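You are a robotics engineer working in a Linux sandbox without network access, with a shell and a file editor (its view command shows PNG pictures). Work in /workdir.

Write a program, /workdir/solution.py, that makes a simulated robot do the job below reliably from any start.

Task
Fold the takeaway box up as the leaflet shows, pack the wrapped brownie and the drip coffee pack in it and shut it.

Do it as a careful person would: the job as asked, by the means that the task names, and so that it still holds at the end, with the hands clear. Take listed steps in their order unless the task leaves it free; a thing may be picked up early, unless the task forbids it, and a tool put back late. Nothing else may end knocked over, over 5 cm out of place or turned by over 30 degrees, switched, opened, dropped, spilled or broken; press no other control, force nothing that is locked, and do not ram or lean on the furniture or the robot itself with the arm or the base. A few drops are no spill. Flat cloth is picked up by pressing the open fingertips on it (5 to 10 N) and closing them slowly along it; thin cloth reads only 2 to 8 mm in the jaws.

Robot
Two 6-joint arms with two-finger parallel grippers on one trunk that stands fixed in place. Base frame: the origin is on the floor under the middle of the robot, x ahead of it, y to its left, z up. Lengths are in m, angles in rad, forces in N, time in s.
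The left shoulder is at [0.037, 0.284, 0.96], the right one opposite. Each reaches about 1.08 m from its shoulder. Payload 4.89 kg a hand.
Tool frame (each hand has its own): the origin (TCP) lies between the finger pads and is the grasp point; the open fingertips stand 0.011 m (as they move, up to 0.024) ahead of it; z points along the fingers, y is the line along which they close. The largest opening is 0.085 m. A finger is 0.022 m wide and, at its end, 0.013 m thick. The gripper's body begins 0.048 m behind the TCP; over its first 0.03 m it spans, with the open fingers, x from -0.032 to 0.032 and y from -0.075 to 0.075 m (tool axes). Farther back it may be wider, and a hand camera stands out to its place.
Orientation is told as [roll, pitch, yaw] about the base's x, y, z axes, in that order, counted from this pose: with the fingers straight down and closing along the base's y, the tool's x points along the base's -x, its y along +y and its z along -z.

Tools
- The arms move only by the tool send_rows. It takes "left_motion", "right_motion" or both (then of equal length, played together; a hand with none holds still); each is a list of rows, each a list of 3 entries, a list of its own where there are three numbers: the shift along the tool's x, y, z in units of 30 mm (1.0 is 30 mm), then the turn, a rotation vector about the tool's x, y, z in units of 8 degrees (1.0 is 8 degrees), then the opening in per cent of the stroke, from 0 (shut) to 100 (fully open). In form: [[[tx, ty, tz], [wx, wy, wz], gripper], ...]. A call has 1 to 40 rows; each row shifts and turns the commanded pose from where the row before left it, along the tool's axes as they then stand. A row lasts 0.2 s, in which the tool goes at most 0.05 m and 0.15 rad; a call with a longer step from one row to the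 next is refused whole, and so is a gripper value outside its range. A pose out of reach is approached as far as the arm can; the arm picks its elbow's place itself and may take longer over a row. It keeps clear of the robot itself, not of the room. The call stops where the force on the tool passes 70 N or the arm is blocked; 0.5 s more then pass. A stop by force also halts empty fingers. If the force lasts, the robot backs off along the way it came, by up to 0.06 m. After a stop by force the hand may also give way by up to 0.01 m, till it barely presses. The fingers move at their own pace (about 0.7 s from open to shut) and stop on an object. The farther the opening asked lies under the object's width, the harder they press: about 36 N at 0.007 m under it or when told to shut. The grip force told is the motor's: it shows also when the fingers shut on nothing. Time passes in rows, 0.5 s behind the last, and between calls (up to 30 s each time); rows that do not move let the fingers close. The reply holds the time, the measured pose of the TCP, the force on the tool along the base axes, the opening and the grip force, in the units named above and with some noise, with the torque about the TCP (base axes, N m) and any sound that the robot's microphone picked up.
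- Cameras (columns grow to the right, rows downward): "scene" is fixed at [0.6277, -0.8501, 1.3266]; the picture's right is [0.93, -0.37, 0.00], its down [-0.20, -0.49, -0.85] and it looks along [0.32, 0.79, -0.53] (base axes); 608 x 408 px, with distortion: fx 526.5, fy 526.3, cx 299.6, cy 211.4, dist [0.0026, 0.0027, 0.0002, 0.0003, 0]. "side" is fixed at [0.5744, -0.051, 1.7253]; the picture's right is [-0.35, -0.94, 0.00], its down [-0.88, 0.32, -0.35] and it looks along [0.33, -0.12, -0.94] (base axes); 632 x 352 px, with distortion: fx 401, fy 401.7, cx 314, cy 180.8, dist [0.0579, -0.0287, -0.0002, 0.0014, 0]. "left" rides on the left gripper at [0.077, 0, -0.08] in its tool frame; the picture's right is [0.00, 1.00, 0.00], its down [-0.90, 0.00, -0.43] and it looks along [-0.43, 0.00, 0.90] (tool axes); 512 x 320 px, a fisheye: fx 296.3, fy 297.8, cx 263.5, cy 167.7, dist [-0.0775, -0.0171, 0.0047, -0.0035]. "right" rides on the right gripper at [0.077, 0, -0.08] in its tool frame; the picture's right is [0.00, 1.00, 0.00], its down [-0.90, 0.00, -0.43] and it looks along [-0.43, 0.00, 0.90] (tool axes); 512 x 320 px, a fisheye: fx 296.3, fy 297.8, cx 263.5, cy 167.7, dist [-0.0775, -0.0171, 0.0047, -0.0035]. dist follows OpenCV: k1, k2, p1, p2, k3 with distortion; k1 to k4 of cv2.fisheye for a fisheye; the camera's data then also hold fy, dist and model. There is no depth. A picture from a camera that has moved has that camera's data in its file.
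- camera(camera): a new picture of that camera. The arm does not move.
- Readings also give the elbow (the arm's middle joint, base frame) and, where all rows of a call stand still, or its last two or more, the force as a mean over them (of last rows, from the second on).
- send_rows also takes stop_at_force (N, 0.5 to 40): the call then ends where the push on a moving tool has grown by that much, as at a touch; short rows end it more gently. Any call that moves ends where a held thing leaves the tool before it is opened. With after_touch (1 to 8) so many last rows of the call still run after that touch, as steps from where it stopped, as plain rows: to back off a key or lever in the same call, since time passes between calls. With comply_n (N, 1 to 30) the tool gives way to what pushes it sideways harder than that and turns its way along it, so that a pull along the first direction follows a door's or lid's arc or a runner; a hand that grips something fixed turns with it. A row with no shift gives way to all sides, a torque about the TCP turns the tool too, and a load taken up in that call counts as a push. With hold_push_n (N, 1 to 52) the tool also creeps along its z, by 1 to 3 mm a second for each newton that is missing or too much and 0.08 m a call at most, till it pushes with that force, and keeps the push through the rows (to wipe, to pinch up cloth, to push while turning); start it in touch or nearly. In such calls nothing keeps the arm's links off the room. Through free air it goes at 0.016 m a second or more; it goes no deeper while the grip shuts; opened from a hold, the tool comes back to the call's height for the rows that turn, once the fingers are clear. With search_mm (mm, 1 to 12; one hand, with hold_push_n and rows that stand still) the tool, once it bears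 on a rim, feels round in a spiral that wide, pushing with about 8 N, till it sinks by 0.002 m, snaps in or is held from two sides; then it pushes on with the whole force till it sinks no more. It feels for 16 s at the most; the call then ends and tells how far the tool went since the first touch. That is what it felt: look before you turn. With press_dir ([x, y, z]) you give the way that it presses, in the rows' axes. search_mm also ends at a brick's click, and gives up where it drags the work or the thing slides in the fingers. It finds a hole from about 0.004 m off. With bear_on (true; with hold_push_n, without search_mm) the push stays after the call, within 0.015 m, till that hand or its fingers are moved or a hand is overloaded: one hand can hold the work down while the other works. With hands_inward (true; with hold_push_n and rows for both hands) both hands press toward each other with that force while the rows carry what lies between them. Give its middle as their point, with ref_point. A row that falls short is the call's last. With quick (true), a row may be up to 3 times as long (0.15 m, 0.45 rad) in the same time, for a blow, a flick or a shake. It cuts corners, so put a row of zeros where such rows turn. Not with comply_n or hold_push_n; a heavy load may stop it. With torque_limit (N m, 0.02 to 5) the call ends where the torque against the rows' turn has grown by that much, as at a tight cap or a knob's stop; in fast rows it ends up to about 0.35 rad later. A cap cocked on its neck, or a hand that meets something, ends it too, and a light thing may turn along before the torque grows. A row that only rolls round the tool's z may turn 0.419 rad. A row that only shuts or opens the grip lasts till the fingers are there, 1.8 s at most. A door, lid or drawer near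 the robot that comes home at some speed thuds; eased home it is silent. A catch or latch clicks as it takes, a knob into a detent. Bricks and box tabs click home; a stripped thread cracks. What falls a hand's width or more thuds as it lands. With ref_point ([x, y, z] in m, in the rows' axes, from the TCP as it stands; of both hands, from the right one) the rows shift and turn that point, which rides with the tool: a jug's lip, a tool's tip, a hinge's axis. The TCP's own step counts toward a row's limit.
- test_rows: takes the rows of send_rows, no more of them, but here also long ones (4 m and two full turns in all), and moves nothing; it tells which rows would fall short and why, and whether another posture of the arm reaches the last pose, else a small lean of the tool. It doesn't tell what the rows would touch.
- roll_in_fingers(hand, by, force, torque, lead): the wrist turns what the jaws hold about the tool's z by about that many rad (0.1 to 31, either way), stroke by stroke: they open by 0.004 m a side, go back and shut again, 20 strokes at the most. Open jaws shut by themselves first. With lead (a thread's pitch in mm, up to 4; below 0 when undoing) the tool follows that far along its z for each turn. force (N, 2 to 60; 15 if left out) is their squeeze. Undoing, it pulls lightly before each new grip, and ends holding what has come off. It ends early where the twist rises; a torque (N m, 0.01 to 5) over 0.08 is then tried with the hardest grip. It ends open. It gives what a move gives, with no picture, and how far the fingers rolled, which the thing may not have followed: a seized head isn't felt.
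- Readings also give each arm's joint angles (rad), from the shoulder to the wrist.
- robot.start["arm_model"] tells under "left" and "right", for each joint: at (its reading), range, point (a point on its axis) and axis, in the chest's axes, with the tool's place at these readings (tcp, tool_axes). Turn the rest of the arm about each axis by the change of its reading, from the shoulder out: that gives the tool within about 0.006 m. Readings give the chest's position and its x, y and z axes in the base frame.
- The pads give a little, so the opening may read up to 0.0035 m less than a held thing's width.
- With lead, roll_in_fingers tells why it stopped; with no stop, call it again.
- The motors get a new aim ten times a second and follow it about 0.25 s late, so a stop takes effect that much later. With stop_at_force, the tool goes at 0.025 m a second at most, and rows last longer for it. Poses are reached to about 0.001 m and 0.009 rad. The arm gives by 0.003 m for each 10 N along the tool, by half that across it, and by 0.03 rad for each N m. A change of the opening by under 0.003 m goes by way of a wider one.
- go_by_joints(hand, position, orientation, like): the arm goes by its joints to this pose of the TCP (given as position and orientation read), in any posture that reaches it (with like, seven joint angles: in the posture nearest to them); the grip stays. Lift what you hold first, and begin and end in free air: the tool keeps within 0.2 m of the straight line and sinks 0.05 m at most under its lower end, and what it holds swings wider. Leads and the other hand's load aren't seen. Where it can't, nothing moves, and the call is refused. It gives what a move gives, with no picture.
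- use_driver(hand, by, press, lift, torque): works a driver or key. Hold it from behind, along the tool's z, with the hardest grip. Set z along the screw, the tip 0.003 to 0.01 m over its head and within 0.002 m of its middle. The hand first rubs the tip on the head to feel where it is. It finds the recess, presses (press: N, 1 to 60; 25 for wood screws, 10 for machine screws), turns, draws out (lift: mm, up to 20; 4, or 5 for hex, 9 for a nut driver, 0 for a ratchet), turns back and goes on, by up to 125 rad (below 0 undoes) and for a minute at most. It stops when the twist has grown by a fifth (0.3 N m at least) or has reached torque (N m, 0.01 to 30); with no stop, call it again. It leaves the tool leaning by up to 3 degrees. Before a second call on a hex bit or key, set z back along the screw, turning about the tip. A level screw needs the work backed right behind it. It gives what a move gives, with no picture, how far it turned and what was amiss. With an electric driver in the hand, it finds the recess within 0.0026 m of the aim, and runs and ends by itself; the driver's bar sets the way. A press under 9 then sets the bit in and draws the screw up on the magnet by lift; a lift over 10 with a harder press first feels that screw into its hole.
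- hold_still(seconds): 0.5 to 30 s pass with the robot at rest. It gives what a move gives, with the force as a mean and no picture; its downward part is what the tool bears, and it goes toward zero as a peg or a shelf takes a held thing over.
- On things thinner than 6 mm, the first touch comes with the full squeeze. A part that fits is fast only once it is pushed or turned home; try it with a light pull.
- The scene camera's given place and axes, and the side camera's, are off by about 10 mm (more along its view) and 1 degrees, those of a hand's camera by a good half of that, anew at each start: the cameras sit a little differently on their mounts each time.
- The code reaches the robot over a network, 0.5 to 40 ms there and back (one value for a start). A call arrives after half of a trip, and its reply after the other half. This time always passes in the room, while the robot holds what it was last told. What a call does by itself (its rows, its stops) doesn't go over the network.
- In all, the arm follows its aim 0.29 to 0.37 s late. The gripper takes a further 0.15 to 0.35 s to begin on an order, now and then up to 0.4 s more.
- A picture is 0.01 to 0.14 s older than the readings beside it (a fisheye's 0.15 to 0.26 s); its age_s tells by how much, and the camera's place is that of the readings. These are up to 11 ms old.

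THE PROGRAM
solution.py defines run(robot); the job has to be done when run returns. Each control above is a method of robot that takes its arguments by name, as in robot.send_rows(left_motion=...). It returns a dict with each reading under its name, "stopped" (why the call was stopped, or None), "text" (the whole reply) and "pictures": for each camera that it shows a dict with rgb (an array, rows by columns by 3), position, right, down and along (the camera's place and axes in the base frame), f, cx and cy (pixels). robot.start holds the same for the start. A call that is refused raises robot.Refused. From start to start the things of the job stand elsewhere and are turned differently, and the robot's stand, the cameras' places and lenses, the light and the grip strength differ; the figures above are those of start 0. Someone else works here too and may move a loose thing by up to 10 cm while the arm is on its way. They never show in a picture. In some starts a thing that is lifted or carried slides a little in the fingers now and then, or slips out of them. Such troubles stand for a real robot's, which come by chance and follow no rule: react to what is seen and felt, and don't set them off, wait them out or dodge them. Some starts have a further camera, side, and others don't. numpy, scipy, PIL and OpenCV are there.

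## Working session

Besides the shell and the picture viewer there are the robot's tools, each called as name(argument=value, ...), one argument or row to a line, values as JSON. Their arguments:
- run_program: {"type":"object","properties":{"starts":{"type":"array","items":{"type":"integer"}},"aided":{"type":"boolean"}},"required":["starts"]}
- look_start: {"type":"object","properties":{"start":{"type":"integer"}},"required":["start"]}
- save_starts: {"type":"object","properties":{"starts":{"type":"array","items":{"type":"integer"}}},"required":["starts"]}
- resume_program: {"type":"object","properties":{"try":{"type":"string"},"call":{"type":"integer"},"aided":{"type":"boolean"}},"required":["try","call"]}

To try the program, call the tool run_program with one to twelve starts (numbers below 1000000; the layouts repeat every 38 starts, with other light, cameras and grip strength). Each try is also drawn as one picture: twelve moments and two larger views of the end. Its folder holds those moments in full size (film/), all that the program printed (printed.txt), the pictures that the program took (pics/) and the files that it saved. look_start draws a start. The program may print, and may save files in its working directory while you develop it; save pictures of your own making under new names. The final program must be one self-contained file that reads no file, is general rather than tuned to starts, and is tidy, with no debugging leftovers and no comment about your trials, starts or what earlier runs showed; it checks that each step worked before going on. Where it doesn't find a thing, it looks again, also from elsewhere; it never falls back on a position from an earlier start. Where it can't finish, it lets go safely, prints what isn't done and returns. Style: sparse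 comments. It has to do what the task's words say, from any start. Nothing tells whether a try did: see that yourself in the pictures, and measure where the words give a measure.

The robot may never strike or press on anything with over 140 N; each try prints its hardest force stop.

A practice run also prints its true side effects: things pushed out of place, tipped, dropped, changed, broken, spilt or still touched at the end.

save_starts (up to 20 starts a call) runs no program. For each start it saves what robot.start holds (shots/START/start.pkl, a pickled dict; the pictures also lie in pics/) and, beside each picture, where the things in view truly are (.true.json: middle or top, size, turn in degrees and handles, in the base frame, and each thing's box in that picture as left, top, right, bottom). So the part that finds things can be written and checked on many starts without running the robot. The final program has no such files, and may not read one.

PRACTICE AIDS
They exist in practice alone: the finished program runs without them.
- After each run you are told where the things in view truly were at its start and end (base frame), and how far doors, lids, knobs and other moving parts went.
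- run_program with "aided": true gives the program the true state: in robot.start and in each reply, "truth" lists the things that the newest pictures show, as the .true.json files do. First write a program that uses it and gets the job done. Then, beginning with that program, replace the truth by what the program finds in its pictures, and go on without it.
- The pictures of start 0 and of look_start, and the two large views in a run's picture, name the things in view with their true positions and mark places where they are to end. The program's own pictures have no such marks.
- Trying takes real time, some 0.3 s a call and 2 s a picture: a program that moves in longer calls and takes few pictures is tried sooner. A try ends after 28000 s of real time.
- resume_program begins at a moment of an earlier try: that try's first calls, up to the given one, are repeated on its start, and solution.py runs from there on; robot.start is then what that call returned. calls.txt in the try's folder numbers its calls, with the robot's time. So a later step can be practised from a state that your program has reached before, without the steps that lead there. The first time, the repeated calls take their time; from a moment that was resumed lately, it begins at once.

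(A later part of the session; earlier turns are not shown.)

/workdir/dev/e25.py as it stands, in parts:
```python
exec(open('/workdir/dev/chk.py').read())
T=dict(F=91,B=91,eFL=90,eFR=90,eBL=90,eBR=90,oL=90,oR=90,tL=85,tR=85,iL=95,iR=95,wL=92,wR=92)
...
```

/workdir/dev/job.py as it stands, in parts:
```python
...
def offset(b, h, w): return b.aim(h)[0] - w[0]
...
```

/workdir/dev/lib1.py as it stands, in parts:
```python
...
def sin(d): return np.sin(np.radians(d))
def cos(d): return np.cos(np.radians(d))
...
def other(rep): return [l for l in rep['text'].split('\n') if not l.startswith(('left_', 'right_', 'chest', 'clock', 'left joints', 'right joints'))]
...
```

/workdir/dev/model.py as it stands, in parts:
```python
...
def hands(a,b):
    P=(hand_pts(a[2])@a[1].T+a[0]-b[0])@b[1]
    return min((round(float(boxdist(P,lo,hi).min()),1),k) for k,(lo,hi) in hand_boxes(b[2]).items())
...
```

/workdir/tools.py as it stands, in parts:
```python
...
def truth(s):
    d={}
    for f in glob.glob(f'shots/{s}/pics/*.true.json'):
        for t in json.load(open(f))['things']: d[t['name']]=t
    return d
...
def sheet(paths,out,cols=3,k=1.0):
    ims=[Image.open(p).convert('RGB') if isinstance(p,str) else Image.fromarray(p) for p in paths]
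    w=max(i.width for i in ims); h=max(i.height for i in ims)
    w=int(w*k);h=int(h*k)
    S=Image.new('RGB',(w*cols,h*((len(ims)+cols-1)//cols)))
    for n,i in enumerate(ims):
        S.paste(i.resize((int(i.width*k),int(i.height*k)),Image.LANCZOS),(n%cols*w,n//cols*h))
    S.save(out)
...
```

```bash
cd /workdir; python3 -c "
from tools import *
for s in range(38):
    t=truth(s); st=pickle.load(open(f'shots/{s}/start.pkl','rb'))
    b=t['takeaway box']; c=np.array(b['centre'])*1e3; a=np.radians(b['yaw']+90); Q=np.array([[np.cos(a),-np.sin(a)],[np.sin(a),np.cos(a)]])
    f=lambda n:('%4d %4d %4d'%(*(np.array(t[n]['centre'][:2])*1e3),(t[n]['yaw']+90)%180-90) if n in t else '-')
    P=st['pictures']
    print(s,c.astype(int),int((b['yaw']+270)%360-180),'| br',f('wrapped brownie'),'| co',f('drip coffee pack'),'| bd',f('box board'),'|',np.round(P['scene']['position'],2),np.round(P['side']['position'],2), np.round(st['left_position'],2),np.round(st['right_position'],2))
"
```

```text
0 [ 798 -142  749] 0 | br  897  130  -33 | co  986 -415  -23 | bd - | [ 0.63 -0.85  1.33] [ 0.57 -0.05  1.73] [0.64 0.19 1.08] [ 0.56 -0.31  1.01]
1 [ 629 -205  749] 45 | br  475   31   77 | co  917 -178   30 | bd - | [ 0.95 -0.64  1.43] [ 0.38 -0.27  1.67] [0.38 0.05 1.01] [ 0.6  -0.41  1.03]
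2 [750 -40 749] 0 | br  855  251  -71 | co  904 -250   13 | bd - | [0.84 0.51 1.59] [ 0.65 -0.13  1.74] [0.62 0.24 1.03] [ 0.63 -0.27  1.08]
3 [749 -42 749] 0 | br  930  197  -26 | co  842 -310    5 | bd - | [0.43 0.75 1.65] [0.67 0.15 1.93] [0.41 0.59 1.01] [ 0.63 -0.34  1.09]
4 [ 700 -134  749] 45 | br  652  172   13 | co  974 -125   54 | bd  760  -74  -45 | [-0.06  0.26  1.65] [ 0.38 -0.2   2.2 ] [0.3  0.51 0.96] [ 0.64 -0.38  1.01]
5 [750 -40 749] 0 | br  889  197    9 | co  899 -322   82 | bd - | [ 0.63 -0.74  1.39] [ 0.68 -0.02  1.74] [0.64 0.19 1.01] [ 0.6  -0.29  1.02]
6 [750  60 749] 0 | br  937  242   83 | co  937 -161   70 | bd - | [ 0.58 -0.66  1.32] [0.68 0.23 1.73] [0.56 0.29 1.05] [ 0.52 -0.22  1.05]
7 [757  -5 749] 20 | br  834  246  -16 | co  865 -306   48 | bd - | [ 0.39 -0.82  1.63] [ 0.54 -0.18  1.93] [0.64 0.26 1.06] [ 0.38 -0.62  1.03]
8 [832   4 749] -131 | br  890  211   84 | co  869 -306   28 | bd - | [0.58 0.53 1.5 ] [ 0.64 -0.25  1.73] [0.58 0.27 1.  ] [ 0.65 -0.36  1.04]
9 [743  62 749] 1 | br  857  238  -18 | co  940 -194   85 | bd - | [ 0.43 -0.83  1.62] [ 0.64 -0.07  1.73] [0.56 0.33 1.  ] [ 0.52 -0.21  1.01]
10 [770 -66 749] 18 | br  806  243   89 | co  942 -233   12 | bd  835  -40  -90 | [0.69 0.7  1.38] [ 0.57 -0.04  1.73] [0.71 0.27 1.  ] [ 0.54 -0.28  1.04]
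11 [750 -90 749] 0 | br  939  178  -28 | co  948 -281  -19 | bd  835  -90  -90 | [0.66 0.52 1.48] [ 0.71 -0.04  1.74] [0.57 0.21 1.04] [ 0.71 -0.34  1.  ]
12 [742 -38 749] 1 | br  787  227  -47 | co  957 -276   65 | bd - | [0.6  0.62 1.41] [ 0.52 -0.04  1.7 ] [0.61 0.29 1.06] [ 0.62 -0.26  1.04]
13 [ 793 -139  749] -1 | br  886  155  -86 | co  993 -352  -73 | bd  878 -141   89 | [ 0.71 -0.97  1.73] [ 0.56 -0.07  1.72] [0.55 0.12 1.08] [ 0.61 -0.34  1.03]
14 [737  58 749] 0 | br  815  349  -28 | co  889 -171  -36 | bd - | [ 0.91 -0.52  1.44] [0.69 0.15 1.73] [0.65 0.42 1.03] [ 0.55 -0.12  1.09]
15 [750  10 749] 0 | br  909  290   70 | co  838 -266  -59 | bd - | [0.87 0.66 1.42] [ 0.56 -0.08  1.7 ] [0.72 0.35 1.01] [ 0.62 -0.22  1.06]
16 [800  10 749] 0 | br 1012  208   52 | co  921 -247   37 | bd - | [ 0.62 -0.55  1.51] [0.66 0.13 1.74] [0.68 0.31 1.  ] [ 0.53 -0.17  1.08]
17 [746 -34 749] 1 | br  842  249  -57 | co  854 -259   -1 | bd - | [ 0.87 -0.67  1.42] [ 0.66 -0.    1.73] [0.62 0.27 1.09] [ 0.67 -0.29  1.08]
18 [744  49 749] 0 | br  884  277   -5 | co  928 -188  -25 | bd  829   49  -90 | [ 0.58 -0.55  1.49] [ 0.64 -0.02  1.75] [0.49 0.27 1.08] [ 0.54 -0.16  1.01]
19 [800  10 749] 0 | br  872  296   -9 | co  992 -231  -76 | bd - | [0.68 0.78 1.44] [ 0.6  -0.09  1.97] [0.59 0.27 1.  ] [ 0.39 -0.61  1.09]
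20 [750  60 749] 0 | br  957  269  -82 | co  864 -208  -31 | bd - | [0.7  0.57 1.53] [ 0.54 -0.01  1.7 ] [0.54 0.25 1.06] [ 0.61 -0.21  1.03]
21 [747  40 749] 6 | br  967  276  -31 | co  864 -237   10 | bd  835   60  -90 | [0.46 1.02 1.45] [ 0.63 -0.1   1.91] [0.38 0.63 1.09] [ 0.6  -0.17  1.01]
22 [750 -40 749] 0 | br  934  233   59 | co  897 -310   74 | bd - | [ 0.66 -0.54  1.58] [ 0.5  -0.03  2.07] [0.7  0.21 1.  ] [ 0.63 -0.29  1.02]
23 [750  10 749] 0 | br  885  276   89 | co  939 -258  -31 | bd - | [ 0.72 -0.69  1.32] [ 0.62 -0.08  1.71] [0.64 0.35 1.01] [ 0.6  -0.26  1.06]
24 [ 750 -140  749] 0 | br  910   95   50 | co  933 -352  -79 | bd - | [0.41 0.64 1.73] [ 0.56 -0.07  1.93] [0.42 0.56 1.09] [ 0.52 -0.34  1.06]
25 [800  10 749] 0 | br  879  241  -88 | co  961 -259   -6 | bd - | [0.65 0.65 1.45] [0.53 0.04 1.71] [0.61 0.3  1.03] [ 0.51 -0.23  0.99]
26 [740  63 749] -1 | br  900  287   39 | co  887 -214  -82 | bd - | [ 0.74 -0.47  1.58] [0.44 0.16 2.03] [0.56 0.3  1.06] [ 0.63 -0.21  1.02]
27 [750 -43 749] 0 | br  853  209   56 | co  911 -264  -82 | bd - | [0.75 0.55 1.47] [0.5  0.03 1.66] [0.63 0.16 1.  ] [ 0.62 -0.29  0.99]
28 [719  41 749] -1 | br  904  273   32 | co  886 -198  -60 | bd - | [0.39 0.98 1.48] [0.59 0.06 1.93] [0.37 0.63 1.07] [ 0.55 -0.24  1.01]
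29 [ 750 -140  749] 0 | br  918  102   19 | co  896 -404   58 | bd - | [0.73 0.47 1.42] [ 0.58 -0.1   1.69] [0.64 0.09 1.01] [ 0.64 -0.47  1.02]
30 [750 -40 749] 0 | br  882  231  -73 | co  966 -238   86 | bd - | [0.52 0.98 1.47] [ 0.58 -0.04  1.92] [0.39 0.61 1.01] [ 0.56 -0.33  1.05]
31 [800  10 749] 0 | br  894  208  -86 | co 1020 -182    1 | bd - | [ 0.74 -0.51  1.58] [0.68 0.06 1.76] [0.58 0.32 1.01] [ 0.64 -0.27  1.07]
32 [748 -33 749] 1 | br  928  172   -9 | co  847 -313   71 | bd - | [ 0.34 -0.96  1.49] [0.66 0.09 1.72] [0.63 0.28 0.99] [ 0.57 -0.29  0.99]
33 [800 -40 749] 0 | br  942  249   47 | co  997 -259   19 | bd - | [ 0.79 -0.55  1.58] [ 0.59 -0.07  2.1 ] [0.57 0.27 0.99] [ 0.55 -0.28  1.03]
34 [743  47 749] 0 | br  883  265  -79 | co  891 -178  -14 | bd - | [ 0.63 -0.66  1.31] [0.56 0.1  1.72] [0.63 0.32 1.02] [ 0.6  -0.22  1.03]
35 [ 750 -140  749] 0 | br  905   73  -80 | co  923 -422   78 | bd - | [0.55 0.32 1.59] [ 0.41 -0.15  2.07] [0.54 0.14 1.07] [ 0.67 -0.39  1.04]
36 [750  60 749] 0 | br  847  301   69 | co  848 -230   80 | bd - | [0.58 0.83 1.79] [0.5  0.12 1.72] [0.52 0.29 0.99] [ 0.61 -0.18  1.01]
37 [750 -90 749] 0 | br  866  148   28 | co  923 -287  -16 | bd - | [ 0.53 -0.69  1.37] [ 0.56 -0.13  2.06] [0.54 0.16 1.06] [ 0.58 -0.33  1.09]
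```

```bash
cd /workdir; python3 -c "
from tools import *
sheet([glob.glob(f'shots/{s}/pics/*_{c}.png')[0] for s in (1,4,8,10) for c in ('scene','side','right')],'v/a.png',3,0.8)
"
```

```text
(no output)
```

View /workdir/v/a.png

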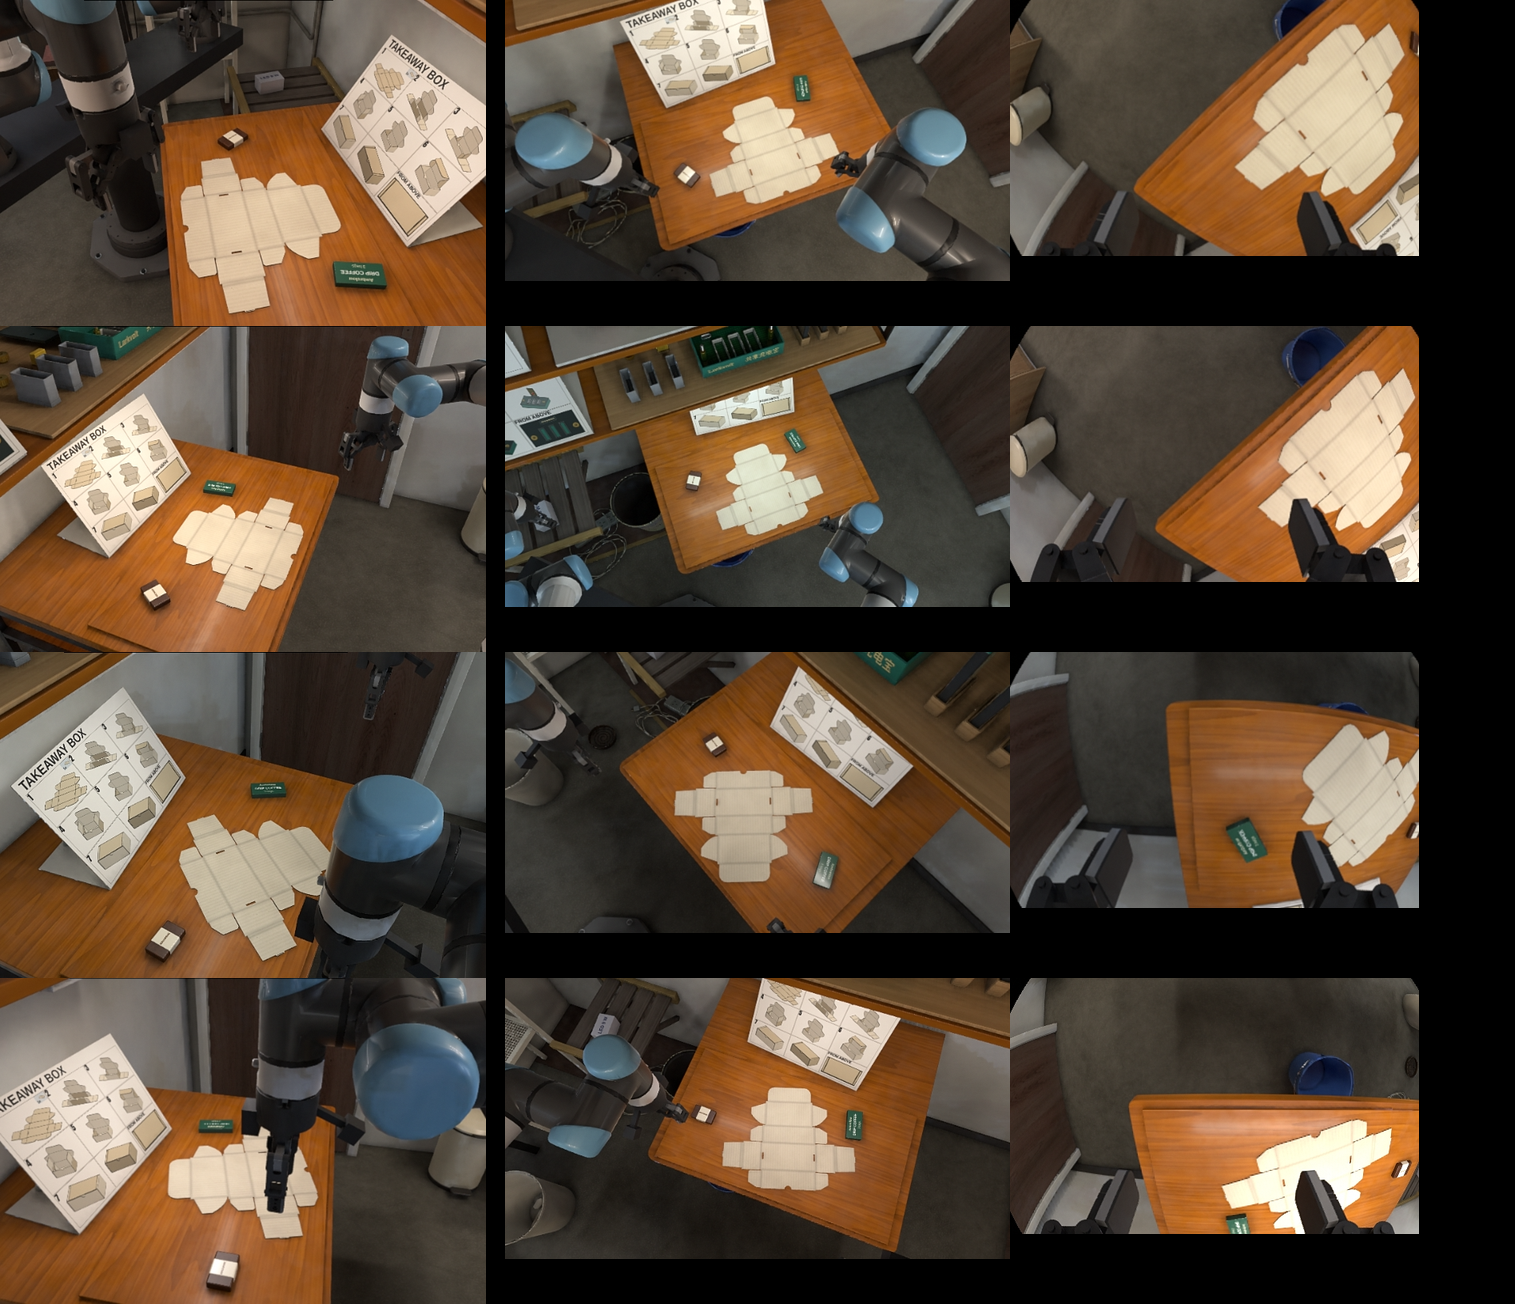

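```bash
mkdir -p /workdir/src; cd /workdir; cat > src/a_base.py <<'EOF'
"""Folds the takeaway box, packs the coffee and the brownie and shuts the lid.

Lengths are in mm and angles in degrees. The box's frame has its origin on the board under the
middle of the floor, u toward the lid, v to the left and z up. A side s is +1 (left) or -1 (right).
"""
import re
from typing import NamedTuple

import cv2
import numpy as np
from scipy.spatial.transform import Rotation

LEFT, RIGHT = 1, -1
HAND = {LEFT: 'left', RIGHT: 'right'}
U, V, Z = np.eye(3)
UPRIGHT = np.diag([-1.0, 1.0, -1.0])


class Failed(Exception):
    pass


def vec(*values):
    return np.array(values, float)


def unit(v):
    return v / np.linalg.norm(v, axis=-1, keepdims=True)


def sin(a):
    return np.sin(np.radians(a))


def cos(a):
    return np.cos(np.radians(a))


def way(a):
    return vec(cos(a), 0, sin(a))


def heading(a):
    return vec(cos(a), sin(a), 0)


def wrap(a, period=360):
    return (a + period / 2) % period - period / 2


def turn(axis, a):
    return Rotation.from_rotvec(axis * np.radians(a)).as_matrix()


def frame(z, y):
    z = unit(z)
    y = unit(y - z * (y @ z))
    return np.column_stack([np.cross(y, z), y, z])


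def lean(ahead=0, left=0, spin=0):
    """Fingers down, the hand's body leaning toward +u and +v."""
    return turn(V, ahead) @ turn(U, -left) @ turn(Z, spin) @ UPRIGHT


def tip_length(gap):
    return np.interp(gap, (0, 20.6, 42.9, 64, 85), (23.9, 24.0, 22.0, 17.9, 10.9))


class Pose(NamedTuple):
    p: np.ndarray
    R: np.ndarray
    gap: float = 0

    def shift(self, u=0, v=0, z=0):
        return self._replace(p=self.p + (u, v, z))

    def back(self, distance):
        return self._replace(p=self.p - distance * self.R[:, 2])

    def opened(self, gap):
        return self._replace(gap=gap)

    def height(self):
        half, tip = self.gap / 2, tip_length(self.gap)
        corners = np.abs(self.R[2, :2]) @ vec((11, 9), (half + 6.35, half + 13))
        return self.p[2] + (self.R[2, 2] * vec(tip, tip - 4) - corners).min()

    def at_height(self, z):
        return self.shift(z=z - self.height())

    def toward(self, other, share):
        step = Rotation.from_matrix(self.R.T @ other.R).as_rotvec()
        return Pose(self.p + share * (other.p - self.p), self.R @ Rotation.from_rotvec(share * step).as_matrix(), other.gap)


def tip_at(point, R, gap=0, x=0, y=0, up=0):
    """The pose that brings the finger's point (x, y, up from its tip) to this point."""
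    return Pose(vec(*point) - R @ vec(x, y, tip_length(gap) - up), R, gap)


EOF
cat > src/c_arms.py <<'EOF'
class Arms:
    """Moves the hands through poses given in the box's frame."""

    def __init__(self, robot):
        self.robot, self.last = robot, robot.start
        self.origin, self.axes = np.zeros(3), np.eye(3)
        self.aims = {s: self.measured(s) for s in HAND}
        self.samples = {s: 0 for s in HAND}
        self.bearing = {s: False for s in HAND}
        self.carrying = False

    def measured(self, s):
        R = Rotation.from_euler('xyz', self.last[HAND[s] + '_orientation']).as_matrix() @ UPRIGHT
        return Pose(1000 * vec(*self.last[HAND[s] + '_position']), R, self.gap(s))

    def local(self, pose):
        return Pose(self.axes.T @ (pose.p - self.origin), self.axes.T @ pose.R, pose.gap)

    def world(self, pose):
        return Pose(self.origin + self.axes @ pose.p, self.axes @ pose.R, pose.gap)

    def aim(self, s):
        return self.local(self.aims[s])

    def pose(self, s):
        return self.local(self.measured(s))

    def gap(self, s):
        return 1000 * self.last[HAND[s] + '_opening']

    def force(self, s):
        return self.axes.T @ vec(*self.last[HAND[s] + '_wrist_force'])

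    def anchor(self, s):
        self.aims[s] = self.measured(s).opened(self.aims[s].gap)
        self.samples[s] = 0

    def sample(self, paths, step):
        now, samples = {s: self.aims[s] for s in paths}, []
        for i in range(max(map(len, paths.values()))):
            goals = {s: self.world(path[min(i, len(path) - 1)]) for s, path in paths.items()}
            size = max(max(np.linalg.norm(goals[s].p - now[s].p) / step,
                           Rotation.from_matrix(now[s].R.T @ goals[s].R).magnitude() / 0.13) for s in paths)
            count = max(1, int(np.ceil(size - 1e-6)))
            samples += [{s: now[s].toward(goals[s], (j + 1) / count) for s in paths} for j in range(count)]
            now = goals
        return samples

    def rows(self, s, samples):
        poses = [self.aims[s]] + [sample[s] for sample in samples]
        return [[(a.R.T @ (b.p - a.p) / 30).tolist(),
                 (Rotation.from_matrix(a.R.T @ b.R).as_rotvec() / np.radians(8)).tolist(),
                 float(np.clip(b.gap / 0.85, 0, 100))] for a, b in zip(poses, poses[1:])]

    def move(self, paths, step=35, wait=0, **options):
        """Returns False if the motion ended early at a touch or with the load lost."""
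        samples = self.sample(paths, step)
        samples += samples[-1:] * wait
        while samples:
            part, samples = samples[:40], samples[40:]
            self.last = self.robot.send_rows(**{HAND[s] + '_motion': self.rows(s, part) for s in paths}, **options)
            stopped, short = self.last['stopped'], 'short by' in self.last['text']
            for s in paths:
                self.aims[s] = part[-1][s]
                if stopped or short or 'hold_push_n' in options:
                    self.anchor(s)
                elif np.linalg.norm(self.force(s)) < 2.2:
                    # Rows are relative, so free readings are averaged into the aim to cancel its offset.
                    self.samples[s] = min(self.samples[s] + 1, 3)
                    self.aims[s] = self.aims[s].toward(self.measured(s).opened(self.aims[s].gap), 1 / self.samples[s])
            if stopped and 'held thing' in stopped:
                if self.carrying:
                    return False
                rest = part[int(re.search(r'row (\d+)', stopped).group(1)) - 1:] + samples
                samples = self.sample({s: [self.local(sample[s]) for sample in rest] for s in paths}, step + 1)
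            elif stopped and 'stop_at_force' in options:
                return False
            elif stopped:
                raise Failed('a hand was stopped: ' + stopped)
            elif short and max(np.linalg.norm(self.aims[s].p - part[-1][s].p) for s in paths) > 15:
                raise Failed('a pose is out of reach')
        return True

    def go(self, s, *path, **options):
        return self.move({s: path}, **options)

    def arrive(self, s, *path, **options):
        self.go(s, *path, **options)
        self.go(s, path[-1])

    def grip(self, s, gap, wait=4):
        self.go(s, self.aim(s).opened(gap), wait=wait)
        return self.gap(s)

    def touch(self, s, z, force=3):
        return not self.go(s, self.aim(s).at_height(z), step=3, stop_at_force=force)

    def push(self, s, pose, force, **options):
        return self.go(s, pose, hold_push_n=force, press_dir=(-pose.R[2]).tolist(), **options)

    def bear(self, s, force, wait=7):
        self.push(s, self.aim(s), force, wait=wait, bear_on=True)
        self.bearing[s] = True

    def relax(self, s, force):
        for _ in range(3):
            sideways = self.force(s)[:2]
            if np.linalg.norm(sideways) < 3:
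                break
            self.push(s, self.aim(s).shift(*sideways / 2.8), force, wait=2, bear_on=True)

    def lift(self, s, z=32):
        self.go(s, self.aim(s).shift(z=z), step=10, wait=1)
        self.anchor(s)
        self.samples[s], self.bearing[s] = 1, False

    def dwell(self, seconds=8):
        self.last = self.robot.hold_still(seconds=seconds)


EOF
cat > src/d_poses.py <<'EOF'
HALF = 1.5
LID_HINGE = vec(43, 0, 59.8)
LID, FLAP = 84.5, 51.5
FINGERTIPS = vec(*[(a * x, b * y, z) for a in (1, -1) for b in (1, -1) for x, y, z in ((11, 6.35, 0), (9, 13, -4))])
ONE_FINGER = vec(*[(a * x, y, z) for a in (1, -1) for x, y, z in ((11, -3, 0), (11, 3.35, 0), (9, 10, -4))])
HOLD_FRONT = tip_at((-33, -20, 12), lean(-30), 85, x=11)
HOLD_REAR = tip_at((36, 70, 12), lean(), 85, x=-11)


def tips_on(point, normal, R):
    return tip_at(point - normal * (FINGERTIPS @ R.T @ normal).min(), R)


def finger_on(s, point, normal, R):
    return point - normal * (ONE_FINGER * (1, -s, 1) @ R.T @ normal).min()


def camera_pose(eye, target, spin=0, gap=0):
    along = unit(vec(*target) - eye)
    right = unit(heading(90 + spin) - along * (heading(90 + spin) @ along))
    R = turn(right, 25.5) @ frame(along, right)
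    return Pose(vec(*eye) - R @ vec(77, 0, -80), R, gap)


def view(s, gap=0):
    return camera_pose((-100, 210 * s, 250), (30, 20 * s, 20), gap=gap)


def aside(s):
    return Pose(vec(-90, 340 * s, 190), lean(), 0)


def hold_side(s):
    return tip_at((0, 80 * s, 12), lean(), 85)


def lid_axes(back, lid):
    return vec(44, 0, HALF) + 58 * way(back), way(back + lid), way(back + lid + 90)


def wing_edge(s, back, lid, press=0, tilt=20, up=0, v=97):
    hinge, along, inner = lid_axes(back, lid)
    point = hinge + (77 - (v - 78) * 0.327 - press) * along + s * v * V - HALF * inner
    return tip_at(point, turn(Z, 18 * s) @ lean(0, tilt * s), x=11, y=0 if up else 6.35 * s, up=up)


def lid_pinch(back, slope, gap=0, sink=1):
    hinge, along, inner = lid_axes(back, slope - back)
    R = frame(V - along, inner)
    return Pose(hinge + 62 * along - 50 * V - sink * Z, R, gap).back(24)


def front_edge(a, press=0, tilt=0, up=0):
    point = vec(-44, -50, HALF) + (58.3 - press) * way(180 - a) + HALF * way(270 - a)
    return tip_at(point, lean(-tilt), x=-11, up=up)


def front_face(s, a):
    R = lean(-np.interp(a, (40, 60, 100, 150), (45, 45, 35, 20)), s * np.interp(a, (60, 120), (0, 18)))
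    point = vec(-44, 50 * s, HALF) + np.interp(a, (40, 90, 150), (50, 42, 44)) * way(180 - a) + HALF * way(270 - a)
    return tips_on(point, way(270 - a), R)


def ear_face(k, s, a, wall=90):
    """k is +1 for an ear of the back wall and -1 for one of the front wall."""
    up, inner = vec(k * cos(wall), 0, sin(wall)), vec(-k * sin(wall), 0, cos(wall))
    e = max(a, -4)
    along, normal = cos(e) * s * V + sin(e) * inner, sin(e) * s * V - cos(e) * inner
    swing = 40 * vec(k * (sin(e) - sin(a)), s * (cos(a) - cos(e)), 0)
    R = turn(Z, -k * s * np.interp(a, (-30, 0, 60), (4, 12, 0))) @ lean(
        -k * np.interp(a, (60, 130), (0, 6)), s * np.interp(a, (-20, 0, 60, 130), (53, 51, 44, 28)))
    point = vec(44 * k, 85 * s, HALF) + 10 * up + np.interp(a, (0, 90), (30, 27)) * along + HALF * normal + swing
    return tips_on(point, normal, R).at_height(np.interp(a, (-50, -5, 30, 60, 100, 120, 150), (10, 5.5, 8, 13, 19, 19, 13)))


def side_point(s, outer, top, inner, reach):
    """A point on the outside of the side's inner wall, and the normal there."""
    def along(a):
        return vec(0, s * cos(a), sin(a))
    normal = along(outer + top + inner - 90)
    hinge = vec(0, 88 * s, HALF) + 58.3 * along(outer) + 6.7 * along(outer + top)
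    return hinge + reach * along(outer + top + inner) + HALF * normal, normal


def side_edge(s, inner, press=0):
    return tip_at(side_point(s, 0, 0, inner, 59 - press)[0], lean(spin=-90 * s), x=-11)


def side_flat(s, outer, inner, lap=14):
    point = side_point(s, outer, 0, inner, 59)[0] + (0, s * lap * np.tan(np.radians(max(outer + inner - 90, 0))), -lap)
    return tip_at(point, lean(spin=-90 * s), x=-11)


def side_face(s, outer, top, inner, reach, tilt, gap):
    R = lean(0, s * tilt)
    return tip_at(finger_on(s, *side_point(s, outer, top, inner, reach), R), R, gap, y=-s * (gap / 2 + 3))


def side_pinch(s, gap, z, tilt):
    width = max(gap, 9.7)
    return tip_at((0, s * (90.5 if gap else 89.5), z), lean(0, s * tilt), width, y=s * width / 2).opened(gap)


def wall_grip(s, gap=0):
    return tip_at((-8, 84.7 * s, 23), lean(-12), 9.7).opened(gap)


def wall_top(s):
    return tip_at((0, 89.5 * s, 61.3), lean(0, 25 * s, -90 * s), x=-2.7)


def flap_pinch(s, slope, a, gap=0):
    along = way(slope + a)
    R = frame(-cos(30) * s * V - sin(30) * along, -s * way(slope + a + 90))
    return Pose(LID_HINGE + LID * way(slope) + 24 * along + 48 * s * V, R, gap).back(24)


def wing_pinch(s, slope, a, gap=0):
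    inner = way(slope + 90)
    along = s * cos(a) * V + sin(a) * inner
    R = frame(-cos(30) * along - sin(30) * way(slope), sin(a) * V - s * cos(a) * inner)
    return Pose(LID_HINGE + 46 * way(slope) + 77 * s * V + 20 * along, R, gap).back(24)


def wing_face(s, slope, a, gap=45):
    """With no gap given, the second finger backs the lid."""
    inner = way(slope + 90)
    R = frame(-cos(30) * s * V - sin(30) * way(slope), -s * inner)
    normal = s * sin(a) * V - cos(a) * inner
    point = LID_HINGE + 50 * way(slope) + s * (77 + 35 * cos(a)) * V + 35 * sin(a) * inner + HALF * normal
    point = finger_on(s, point, normal, R)
    if gap is None:
        gap = (point - LID_HINGE) @ inner - 1
    return tip_at(point, R, gap, y=-s * (gap / 2 + 3))


def lid_back(s, slope):
    R = lean(0, 25 * s)
    if slope < 90:
        return tip_at(LID_HINGE + (LID + HALF) * way(slope) + 10 * s * V, R, x=11, up=18)
    return tips_on(LID_HINGE + 68 * way(slope) + HALF * way(slope - 90) + 16 * s * V, way(slope - 90), R)


def flap_tip(s, u, z, tilt):
    pose = tip_at((0, 32 * s, 0), lean(tilt, 18 * s)).at_height(z)
    corner = pose.p + pose.R @ vec(-11, 0, 24)
    contact = corner + pose.R[:, 2] * (z + 8 - corner[2]) / pose.R[2, 2]
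    return pose.shift(u=u - contact[0])


def lid_top(s, u, z):
    return tip_at((u, 35 * s, 0), lean(0, 25 * s, -90 * s)).at_height(z)


def back_face(s, u):
    return tip_at((u, 0, 0), lean(0, 22 * s), x=11).at_height(45)


EOF
```

```text
(no output)
```

```bash
cd /workdir; cat > src/e_steps.py <<'EOF'
def bite(arms, s, edge, direction, force, clear=0.3):
    """Presses a fingertip's side against the cut edge of a flat panel, so that friction can lift it."""
    start = edge(0, -9).shift(z=9)
    arms.arrive(s, start.shift(z=110), start.shift(z=30), start)
    z = clear + (arms.aim(s).p[2] - edge(0, 0).p[2] if arms.touch(s, -4) else 0)
    arms.go(s, edge(0, -6).shift(z=z), step=5)
    for press in (1, 3.5, 6, 8.5, 11):
        arms.go(s, edge(0, press).shift(z=z), step=3)
        if -arms.force(s) @ direction > force:
            break
    return press, z


def raise_back(job):
    arms, s = job.arms, RIGHT
    job.hold(LEFT, HOLD_FRONT, 40)
    press, z = bite(arms, s, lambda a, press: wing_edge(s, 0, a, press), -U, 9)

    def edge(a):
        return wing_edge(s, 0, a, press).shift(z=z)

    def under(back, lid, press=0):
        return wing_edge(s, back, lid, press, 35, 12, 95)

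    arms.go(s, *map(edge, (2, 5, 10, 15, 20, 25, 30, 35, 40, 45, 50)), step=8)
    arms.go(s, edge(40), edge(30), edge(25).shift(u=14), under(0, 20, -12))
    arms.go(s, under(0, 20, 4), step=4)
    arms.go(s, *[under(*k, 3) for k in ((3, 28), (10, 35), (20, 42), (30, 48), (40, 53), (50, 58), (65, 65))], step=8)
    arms.go(s, under(50, 55), under(35, 40), under(30, 30).shift(15, -40, 15), under(30, 30).shift(15, -70, 60))
    job.look(s, {'back': 22, 'lid': 40})
    ready = lid_pinch(22, 62, 85, 0)
    arms.arrive(s, ready.back(70).shift(z=40), ready.back(70))
    arms.go(s, ready, step=15)
    job.pinch(s, 1.5, 6, 'the lid')
    arms.go(s, *[lid_pinch(*k) for k in ((40, 70), (60, 80), (90, 88), (105, 85), (120, 80), (138, 75), (148, 72))], step=10)
    arms.go(s, *[lid_pinch(back, 72) for back in (156, 162, 168)], step=5)
    arms.dwell()
    arms.go(s, *[lid_pinch(*k) for k in ((150, 68), (135, 66), (120, 62), (100, 58), (75, 48))], step=10)
    free = lid_pinch(75, 48, 70, 0)
    arms.go(s, free, wait=3)
    arms.go(s, free.shift(-10, -90, 10), free.shift(-30, -130, 50))
    job.look(s, {'back': 85, 'lid': -45})


def raise_front(job):
    arms, s = job.arms, RIGHT
    arms.lift(LEFT, 40)
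    job.hold(LEFT, HOLD_REAR, 40, HOLD_REAR.shift(u=-30, z=20), HOLD_REAR.shift(u=-20))
    arms.go(s, front_edge(0).shift(-10, -90, 120))
    press, z = bite(arms, s, front_edge, U, 7)

    def edge(a):
        return front_edge(a, press).shift(z=z)

    arms.go(s, *map(edge, (3, 8, 15, 25, 33, 40)), step=8)
    arms.go(s, edge(30), edge(20).shift(u=-12), front_edge(15, -10, 20, 7))
    arms.go(s, *[front_edge(*k, 7) for k in ((15, 3, 20), (22, 3, 28), (30, 2, 36), (38, 2, 45))], step=5)
    arms.go(s, *[front_face(s, a) for a in range(45, 151, 15)], step=10)
    arms.go(s, front_face(s, 160), front_face(s, 170), step=5)
    arms.dwell()
    arms.go(s, *[front_face(s, a) for a in (160, 140, 120, 100, 80, 70)], step=10)
    arms.go(s, front_face(s, 70).shift(-20, -70, 40))
    job.look(s, {'front': 88})


def fold_ear(job, k, s):
    arms = job.arms

    def face(a):
        return ear_face(k, s, a, np.interp(a, (100, 160), (90, 87)))

    start = face(-50).shift(u=9 * k)
    arms.go(s, start.shift(v=70 * s, z=90), start.shift(v=50 * s, z=40), start.shift(v=35 * s, z=6))
    arms.go(s, start)
    for part in ((-50, -38, -25, -12, 0), (15, 30, 45, 60), (75, 88), (105,), (120, 135, 150, 154)):
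        arms.go(s, *map(face, part), step=8)
    arms.dwell()
    arms.go(s, *map(face, (135, 110, 90, 75)), face(75).shift(v=55 * s, z=30), step=12)


def fold_ears(job, s):
    arms = job.arms
    if s == LEFT:
        arms.lift(LEFT, 100)
        arms.move({LEFT: [view(LEFT)], RIGHT: [hold_side(RIGHT).shift(z=80)]})
    else:
        arms.lift(LEFT)
    job.hold(-s, hold_side(-s), 35)
    for k in (-1, 1):
        fold_ear(job, k, s)
    job.look(s, {('ear', -1, s): 90, ('ear', 1, s): 90})


def square_walls(job):
    arms, s = job.arms, LEFT
    start = front_face(s, 60)
    arms.go(s, start.shift(-10, 110, 60), start.shift(-10, 110, 30), start.shift(u=-10), start, front_face(s, 74))
    arms.go(s, front_face(s, 84), front_face(s, 97), step=3, stop_at_force=4)
    arms.go(s, front_face(s, 75), step=6)

    def under(back, lid, press=0):
        return wing_edge(s, back, lid, press, 35, 16)

    arms.go(s, start.shift(-10, 110, 60), under(78, -45, -20).shift(v=70), under(78, -45, -20))
    arms.go(s, under(78, -45), under(92, -45), under(92, -25), step=6)
    arms.go(s, under(88, -45, -10), under(88, -45, -15).shift(v=70), step=12)
    job.look(s, {'front': 90, 'back': 90})


def raise_side(job, s):
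    arms = job.arms
    press, z = bite(arms, s, lambda a, press: side_edge(s, a, press), -s * V, 10, 0.7)
    arms.go(s, *[side_edge(s, a, np.interp(a, (25, 60), (press, 3))).shift(z=z) for a in (3, 8, 15, 25, 33, 40, 48, 54)], step=8)
    arms.go(s, side_edge(s, 40, 1).shift(z=z), side_edge(s, 25, -4).shift(z=z), side_flat(s, 0, 16).shift(v=10 * s))
    arms.go(s, *[side_flat(s, *k) for k in ((0, 16), (2, 22), (8, 28), (18, 34), (30, 40), (48, 42), (60, 42), (75, 40), (92, 38))], step=8)
    arms.dwell()
    arms.go(s, side_flat(s, 70, 30), side_flat(s, 50, 20), side_flat(s, 45, 15).shift(v=25 * s), side_flat(s, 45, 15).shift(v=45 * s, z=60))
    job.look(s, {('outer', s): 50, ('top', s): 5, ('inner', s): 25})


def lock_side(job, s):
    arms = job.arms
    start = side_face(s, 40, 0, 10, 8, 66, 0)
    arms.go(s, start.shift(v=70 * s, z=90), start.shift(v=70 * s, z=50), start.shift(v=30 * s, z=-5))

    def roll(*stages):
        arms.go(s, *[side_face(s, *k) for k in stages], step=6)

    roll((40, 0, 15, 8, 66, 0), (52, 0, 20, 8, 66, 0), (62, 0, 20, 8, 60, 0))
    roll((72, 0, 20, 8, 52, 0), (82, 0, 20, 8, 44, 0), (88, 1, 22, 8, 38, 0))
    roll((88, 1, 22, 8, 38, 48), (88, 1, 22, 8, 38, 48))
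    roll((90, 35, 28, 8, 36, 48), (90, 65, 30, 9, 30, 48))
    roll((90, 95, 32, 10, 20, 48), (90, 108, 36, 11, 16, 48))
    arms.dwell(5)
    roll((90, 88, 48, 20, 16, 48), (90, 80, 58, 32, 14, 48))
    for k in ((38, 25, 7), (28, 19, 3), (18, 17, 0)):
        arms.go(s, side_pinch(s, *k), step=5, wait=3)
    arms.go(s, side_pinch(s, 0, 17, 0), step=5)
    job.pinch(s, 7.5, 12, 'the doubled side wall')
    clicked = False
    while not clicked and arms.force(s)[2] < 50 and arms.pose(s).height() > 7:
        arms.go(s, arms.aim(s).shift(z=-4), step=2)
        clicked = 'click' in arms.last['text']
    arms.go(s, arms.pose(s).opened(0), step=5)
    arms.grip(s, 30, 3)
    arms.go(s, arms.aim(s).shift(z=70))
    if not clicked:
        raise Failed('the side wall did not click home')
    job.look(s, {('outer', s): 90, ('top', s): 85, ('inner', s): 95})


def grip_wall(job, s):
    arms = job.arms
    arms.arrive(s, wall_grip(s, 30).back(110), wall_grip(s, 30).back(60))
    arms.go(s, wall_grip(s, 30), step=12)
    job.pinch(s, 7.5, 12, 'the side wall')
    arms.bear(s, 12, 3)


def let_wall(job, s):
    arms = job.arms
    arms.go(s, arms.aim(s).shift(z=0.5))
    arms.anchor(s)
    arms.grip(s, 30, 3)
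    arms.go(s, wall_grip(s, 30).back(75))
    arms.bearing[s] = False


def fold_flap(job):
    arms, s = job.arms, RIGHT
    ready = flap_pinch(s, 47, 0, 70)
    arms.go(s, ready.back(60).shift(-30, 0, 50), ready.back(50))
    arms.go(s, ready, step=12)
    job.pinch(s, 1.5, 6, 'the flap')
    arms.go(s, *[flap_pinch(s, 47, a) for a in range(10, 101, 10)], step=10)
    arms.dwell(5)
    arms.go(s, flap_pinch(s, 47, 85), flap_pinch(s, 47, 70), flap_pinch(s, 42, 55))
    arms.grip(s, 45, 3)
    arms.go(s, arms.aim(s).back(85))
    job.look(s, {'flap': 56, 'lid': -48})


def fold_wing(job, s):
    arms = job.arms
    ready = wing_pinch(s, 44, 0, 55)
    arms.go(s, ready.back(70).shift(z=30), ready.back(50))
    arms.go(s, ready, step=12)
    job.pinch(s, 1.5, 6, 'the wing')
    arms.go(s, *[wing_pinch(s, 44, a) for a in range(10, 91, 10)], step=10)
    arms.dwell(4)
    arms.go(s, *[wing_pinch(s, 44, a) for a in (78, 64, 51)])
    arms.grip(s, 36, 3)
    arms.go(s, arms.aim(s).back(45), wing_pinch(s, 44, 30, 45).back(50).shift(v=15 * s), wing_face(s, 44, 28).back(30))
    arms.go(s, *[wing_face(s, 44, a) for a in (33, 48, 62, 75, 90, 105, 120)], step=8)
    arms.go(s, *[wing_face(s, 44, a, None) for a in (135, 147, 160)], step=5, wait=3)
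    arms.dwell()
    arms.go(s, wing_face(s, 34, 160, None), step=5)
    arms.go(s, wing_face(s, 40, 135), wing_face(s, 42, 110), wing_face(s, 42, 80), wing_face(s, 42, 80).back(50), step=8)
    job.look(s, {('wing', s): 92, 'lid': -52})


def fold_box(job):
    raise_back(job)
    raise_front(job)
    fold_ears(job, RIGHT)
    fold_ears(job, LEFT)
    square_walls(job)
    raise_side(job, LEFT)
    lock_side(job, LEFT)
    take_left_wall(job)
    raise_side(job, RIGHT)
    lock_side(job, RIGHT)
    fold_flap(job)
    fold_wing(job, RIGHT)
    take_right_wall(job)
    fold_wing(job, LEFT)
    free_tray(job)


def take_left_wall(job):
    grip_wall(job, LEFT)
    job.arms.lift(RIGHT, 90)
    job.look(RIGHT)


def take_right_wall(job):
    grip_wall(job, RIGHT)
    let_wall(job, LEFT)
    job.look(LEFT)


def free_tray(job):
    let_wall(job, RIGHT)
    job.arms.move({s: [aside(s)] for s in HAND})


def item_grip(item, along, gap):
    R = frame(along * sin(item.tilt) - Z * cos(item.tilt), np.cross(Z, along))
    return tip_at(item.centre - along * (item.size[0] / 2 - 22), R, 47).at_height(2).opened(gap)


def item_place(s, z, gap):
    return tip_at((0, 14 * s, z), lean(spin=-90 * s), 47).opened(gap)


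def pack(job, name):
    arms = job.arms
    item = job.find(name)
    s = LEFT if item.centre[1] > 0 else RIGHT
    job.look(s)
    for z in (150, 45, 45):
        along = heading(item.yaw)
        along *= np.sign(along @ (item.centre - arms.local(Pose(vec(60, 420 * s, 0), UPRIGHT)).p))
        arms.arrive(s, item_grip(item, along, 75).shift(z=z))
        item = job.find(name, s)
    gap = item.size[1] - 5
    arms.go(s, item_grip(item, along, 75), step=6, stop_at_force=5)
    arms.grip(s, gap, 5)
    arms.carrying = True
    held = item_grip(item, along, gap)
    arms.arrive(s, held.shift(z=60), held.shift(z=125), item_place(s, 130, gap).shift(v=130 * s), item_place(s, 125, gap), item_place(s, 80, gap), step=25)
    job.find(name, s)
    arms.go(s, item_place(s, 47, gap), step=4, stop_at_force=2.5)
    arms.carrying = False
    arms.grip(s, item.size[1] + 4, 5)
    arms.go(s, arms.aim(s).shift(z=6), step=6)
    arms.grip(s, 30)
    arms.go(s, arms.aim(s).shift(z=90))
    job.find(name, s)
    job.look(s)
    arms.go(s, aside(s))


def swing_lid(job):
    arms, s = job.arms, LEFT
    job.hold(RIGHT, wall_top(RIGHT).shift(z=8), 30, wall_top(RIGHT).shift(v=-50, z=80))
    start = lid_back(s, 34).shift(u=12)
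    arms.go(s, start.shift(v=120, z=70), start.shift(v=20, z=70), start)
    arms.go(s, *[lid_back(s, a) for a in (40, 52, 65, 78, 91, 105, 120, 135, 150, 160, 168)], step=10)
    arms.dwell()
    arms.go(s, lid_back(s, 150), lid_back(s, 130), lid_back(s, 120).shift(z=25), step=10)
    job.look(s, {'lid': 48})


def tuck_flap(job):
    arms, s = job.arms, LEFT
    slope = job.angles['back'] + job.angles['lid']
    u, _, z = LID_HINGE + LID * way(slope) + FLAP * way(slope + job.angles['flap'])
    start = flap_tip(s, u - 14, z - 15, 24)
    arms.arrive(s, start.shift(-25, 80, 60), start.shift(-20, 0, 40), start)
    arms.go(s, *[flap_tip(s, u + a * (-38 - u), z - 15 + b * (79 - z), tilt)
                 for a, b, tilt in ((0, 0, 24), (0.27, 0.48, 20), (0.62, 0.83, 12), (1, 1, 2))], step=5)
    arms.bear(s, 15)
    arms.lift(RIGHT)
    arms.go(RIGHT, lid_top(RIGHT, 10, 125).shift(v=-55), lid_top(RIGHT, 10, 125))
    arms.go(RIGHT, *[lid_top(RIGHT, *k) for k in ((10, 100), (8, 90), (6, 82), (4, 76))], step=4)
    arms.lift(s, 8)
    arms.go(s, arms.aim(s).shift(-25, 0, 4), arms.aim(s).shift(-25, 90, 50))
    arms.go(RIGHT, *[lid_top(RIGHT, *k) for k in ((0, 70), (-3, 66), (-6, 63), (-8, 60), (-8, 58))], step=4)
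    arms.dwell()
    arms.lift(RIGHT, 25)
    arms.go(RIGHT, wall_top(RIGHT).shift(v=-30, z=50))
    job.look(s, {'back': 82, 'lid': 99, 'flap': 79})


def square_box(job):
    arms, s = job.arms, LEFT
    job.hold(RIGHT, wall_top(RIGHT).shift(z=8), 30)
    arms.go(s, back_face(s, 70).shift(v=60, z=70), back_face(s, 70).shift(z=30), back_face(s, 70))
    for u in (54, 49, 46, 44.5, 43):
        arms.go(s, back_face(s, u), step=4)
        if arms.force(s)[0] > 4.5:
            break
    arms.dwell(4)
    arms.go(s, back_face(s, 62), step=5)
    arms.go(s, back_face(s, 62).shift(z=60))
    arms.lift(RIGHT)
    arms.go(RIGHT, aside(RIGHT).shift(u=40, v=60))
    job.look(s, {'back': 90, 'lid': 91, 'flap': 88})


EOF
cat > dev/mock.py <<'EOF'
"""Kinematic dry run: logs both hands' poses (box frame) per row."""
import sys, pickle, types
import numpy as np
sys.path[:0]=['/workdir','/workdir/dev']
S=types.ModuleType('S'); sys.modules['S']=S
for f in ('a_base','c_arms','d_poses','e_steps'): exec(open(f'/workdir/src/{f}.py').read(),S.__dict__)
from S import *
class Mock:
    def __init__(m,O):
        m.P={s:Pose(O+aside(s).p,lean(),85) for s in HAND}; m.log=[]; m.tag=''; m.start=m.rep(); m.O=O; m.t=0
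    def rep(m,stop=None):
        r=dict(stopped=stop,text='click')
        for s,h in HAND.items():
            p=m.P[s]; r.update({h+'_position':p.p/1e3,h+'_orientation':Rotation.from_matrix(p.R@UPRIGHT.T).as_euler('xyz'),h+'_opening':p.gap/1e3,h+'_wrist_force':[0,0,0]})
        return r
    def hold_still(m,seconds): m.t+=seconds; return m.rep()
    def send_rows(m,left_motion=None,right_motion=None,**kw):
        rows={s:r for s,r in ((1,left_motion),(-1,right_motion)) if r}; m.t+=.6
        for i in range(len(next(iter(rows.values())))):
            m.t+=.2
            for s,r in rows.items():
                p=m.P[s]; m.P[s]=Pose(p.p+p.R@np.array(r[i][0])*30,p.R@Rotation.from_rotvec(np.array(r[i][1])*np.radians(8)).as_matrix(),r[i][2]*.85)
                if 'stop_at_force' in kw and m.P[s].height()<m.O[2]:
                    m.P[s]=m.P[s].at_height(m.O[2]); return m.rep('touch')
            m.log.append((m.tag,{s:m.P[s].shift(*-m.O) for s in HAND},tuple(rows)))
        return m.rep()
class Item(NamedTuple):
    centre: np.ndarray; yaw: float; size: tuple; tilt: float
class Job:
    def __init__(j,m): j.m=m; j.arms=Arms(m); j.arms.origin=m.O; j.angles={}
    def hold(j,s,pose,force,*via):
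        j.arms.arrive(s,*via,pose.shift(z=8),pose); j.arms.touch(s,pose.height()-(16 if pose.height()<30 else 8)); j.look(-s)
    def look(j,s,exp={}): j.angles.update(exp); j.arms.go(s,view(s,j.arms.aim(s).gap),wait=2)
    def pinch(j,s,*a): j.arms.grip(s,0)
    def find(j,n,s=None): return Item(vec(150,-220,8),20,(95,48,16),28) if n=='coffee' else Item(vec(150,250,8),-20,(75,46,17),18)
STEPS=['raise_back(j)','raise_front(j)','fold_ears(j,-1)','fold_ears(j,1)','square_walls(j)','raise_side(j,1)','lock_side(j,1)','take_left_wall(j)','raise_side(j,-1)','lock_side(j,-1)','fold_flap(j)','fold_wing(j,-1)','take_right_wall(j)','fold_wing(j,1)','free_tray(j)','pack(j,"coffee")','pack(j,"brownie")','swing_lid(j)','tuck_flap(j)','square_box(j)']
def dry():
    m=Mock(vec(700,-40,748)); j=Job(m); j.arms.go(1,HOLD_FRONT.shift(z=100))
    for st in STEPS: m.tag=st; eval(st)
    return m
if __name__=='__main__':
    import model as M
    m=dry(); print(len(m.log),m.t)
    for st in STEPS:
        L=[(i,P) for i,(t,P,_) in enumerate(m.log) if t==st]
        d=[(M.hands(P[1],P[-1]),i-L[0][0]) for i,P in L[::2]]
        print(st,len(L),min(d))
EOF
time python3 dev/mock.py
```

```text
1785 656.2000000000113
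raise_back(j) 181 ((17.0, 'fol+'), 148)
raise_front(j) 107 ((24.6, 'fol+'), 84)
fold_ears(j,-1) 119 ((46.8, 'cpl+'), 52)
fold_ears(j,1) 132 ((46.8, 'cpl+'), 114)
square_walls(j) 72 ((51.3, 'cam'), 14)
raise_side(j,1) 91 ((50.5, 'wrist'), 68)
lock_side(j,1) 85 ((16.4, 'cpl+'), 50)
take_left_wall(j) 39 ((22.6, 'cpl+'), 12)
raise_side(j,-1) 91 ((55.2, 'side'), 68)
lock_side(j,-1) 85 ((33.9, 'cpl+'), 50)
fold_flap(j) 70 ((106.9, 'fol+'), 38)
fold_wing(j,-1) 111 ((69.6, 'cpl+'), 36)
take_right_wall(j) 37 ((39.1, 'cpl+'), 8)
fold_wing(j,1) 111 ((69.6, 'wrist'), 36)
free_tray(j) 16 ((126.2, 'cpl+'), 6)
pack(j,"coffee") 103 ((239.6, 'side'), 56)
pack(j,"brownie") 103 ((239.6, 'cpl+'), 56)
swing_lid(j) 79 ((70.1, 'side'), 60)
tuck_flap(j) 82 ((29.0, 'palm'), 56)
square_box(j) 60 ((60.2, 'palm'), 26)
real	0m13.707s
user	0m13.090s
sys	0m0.230s
```

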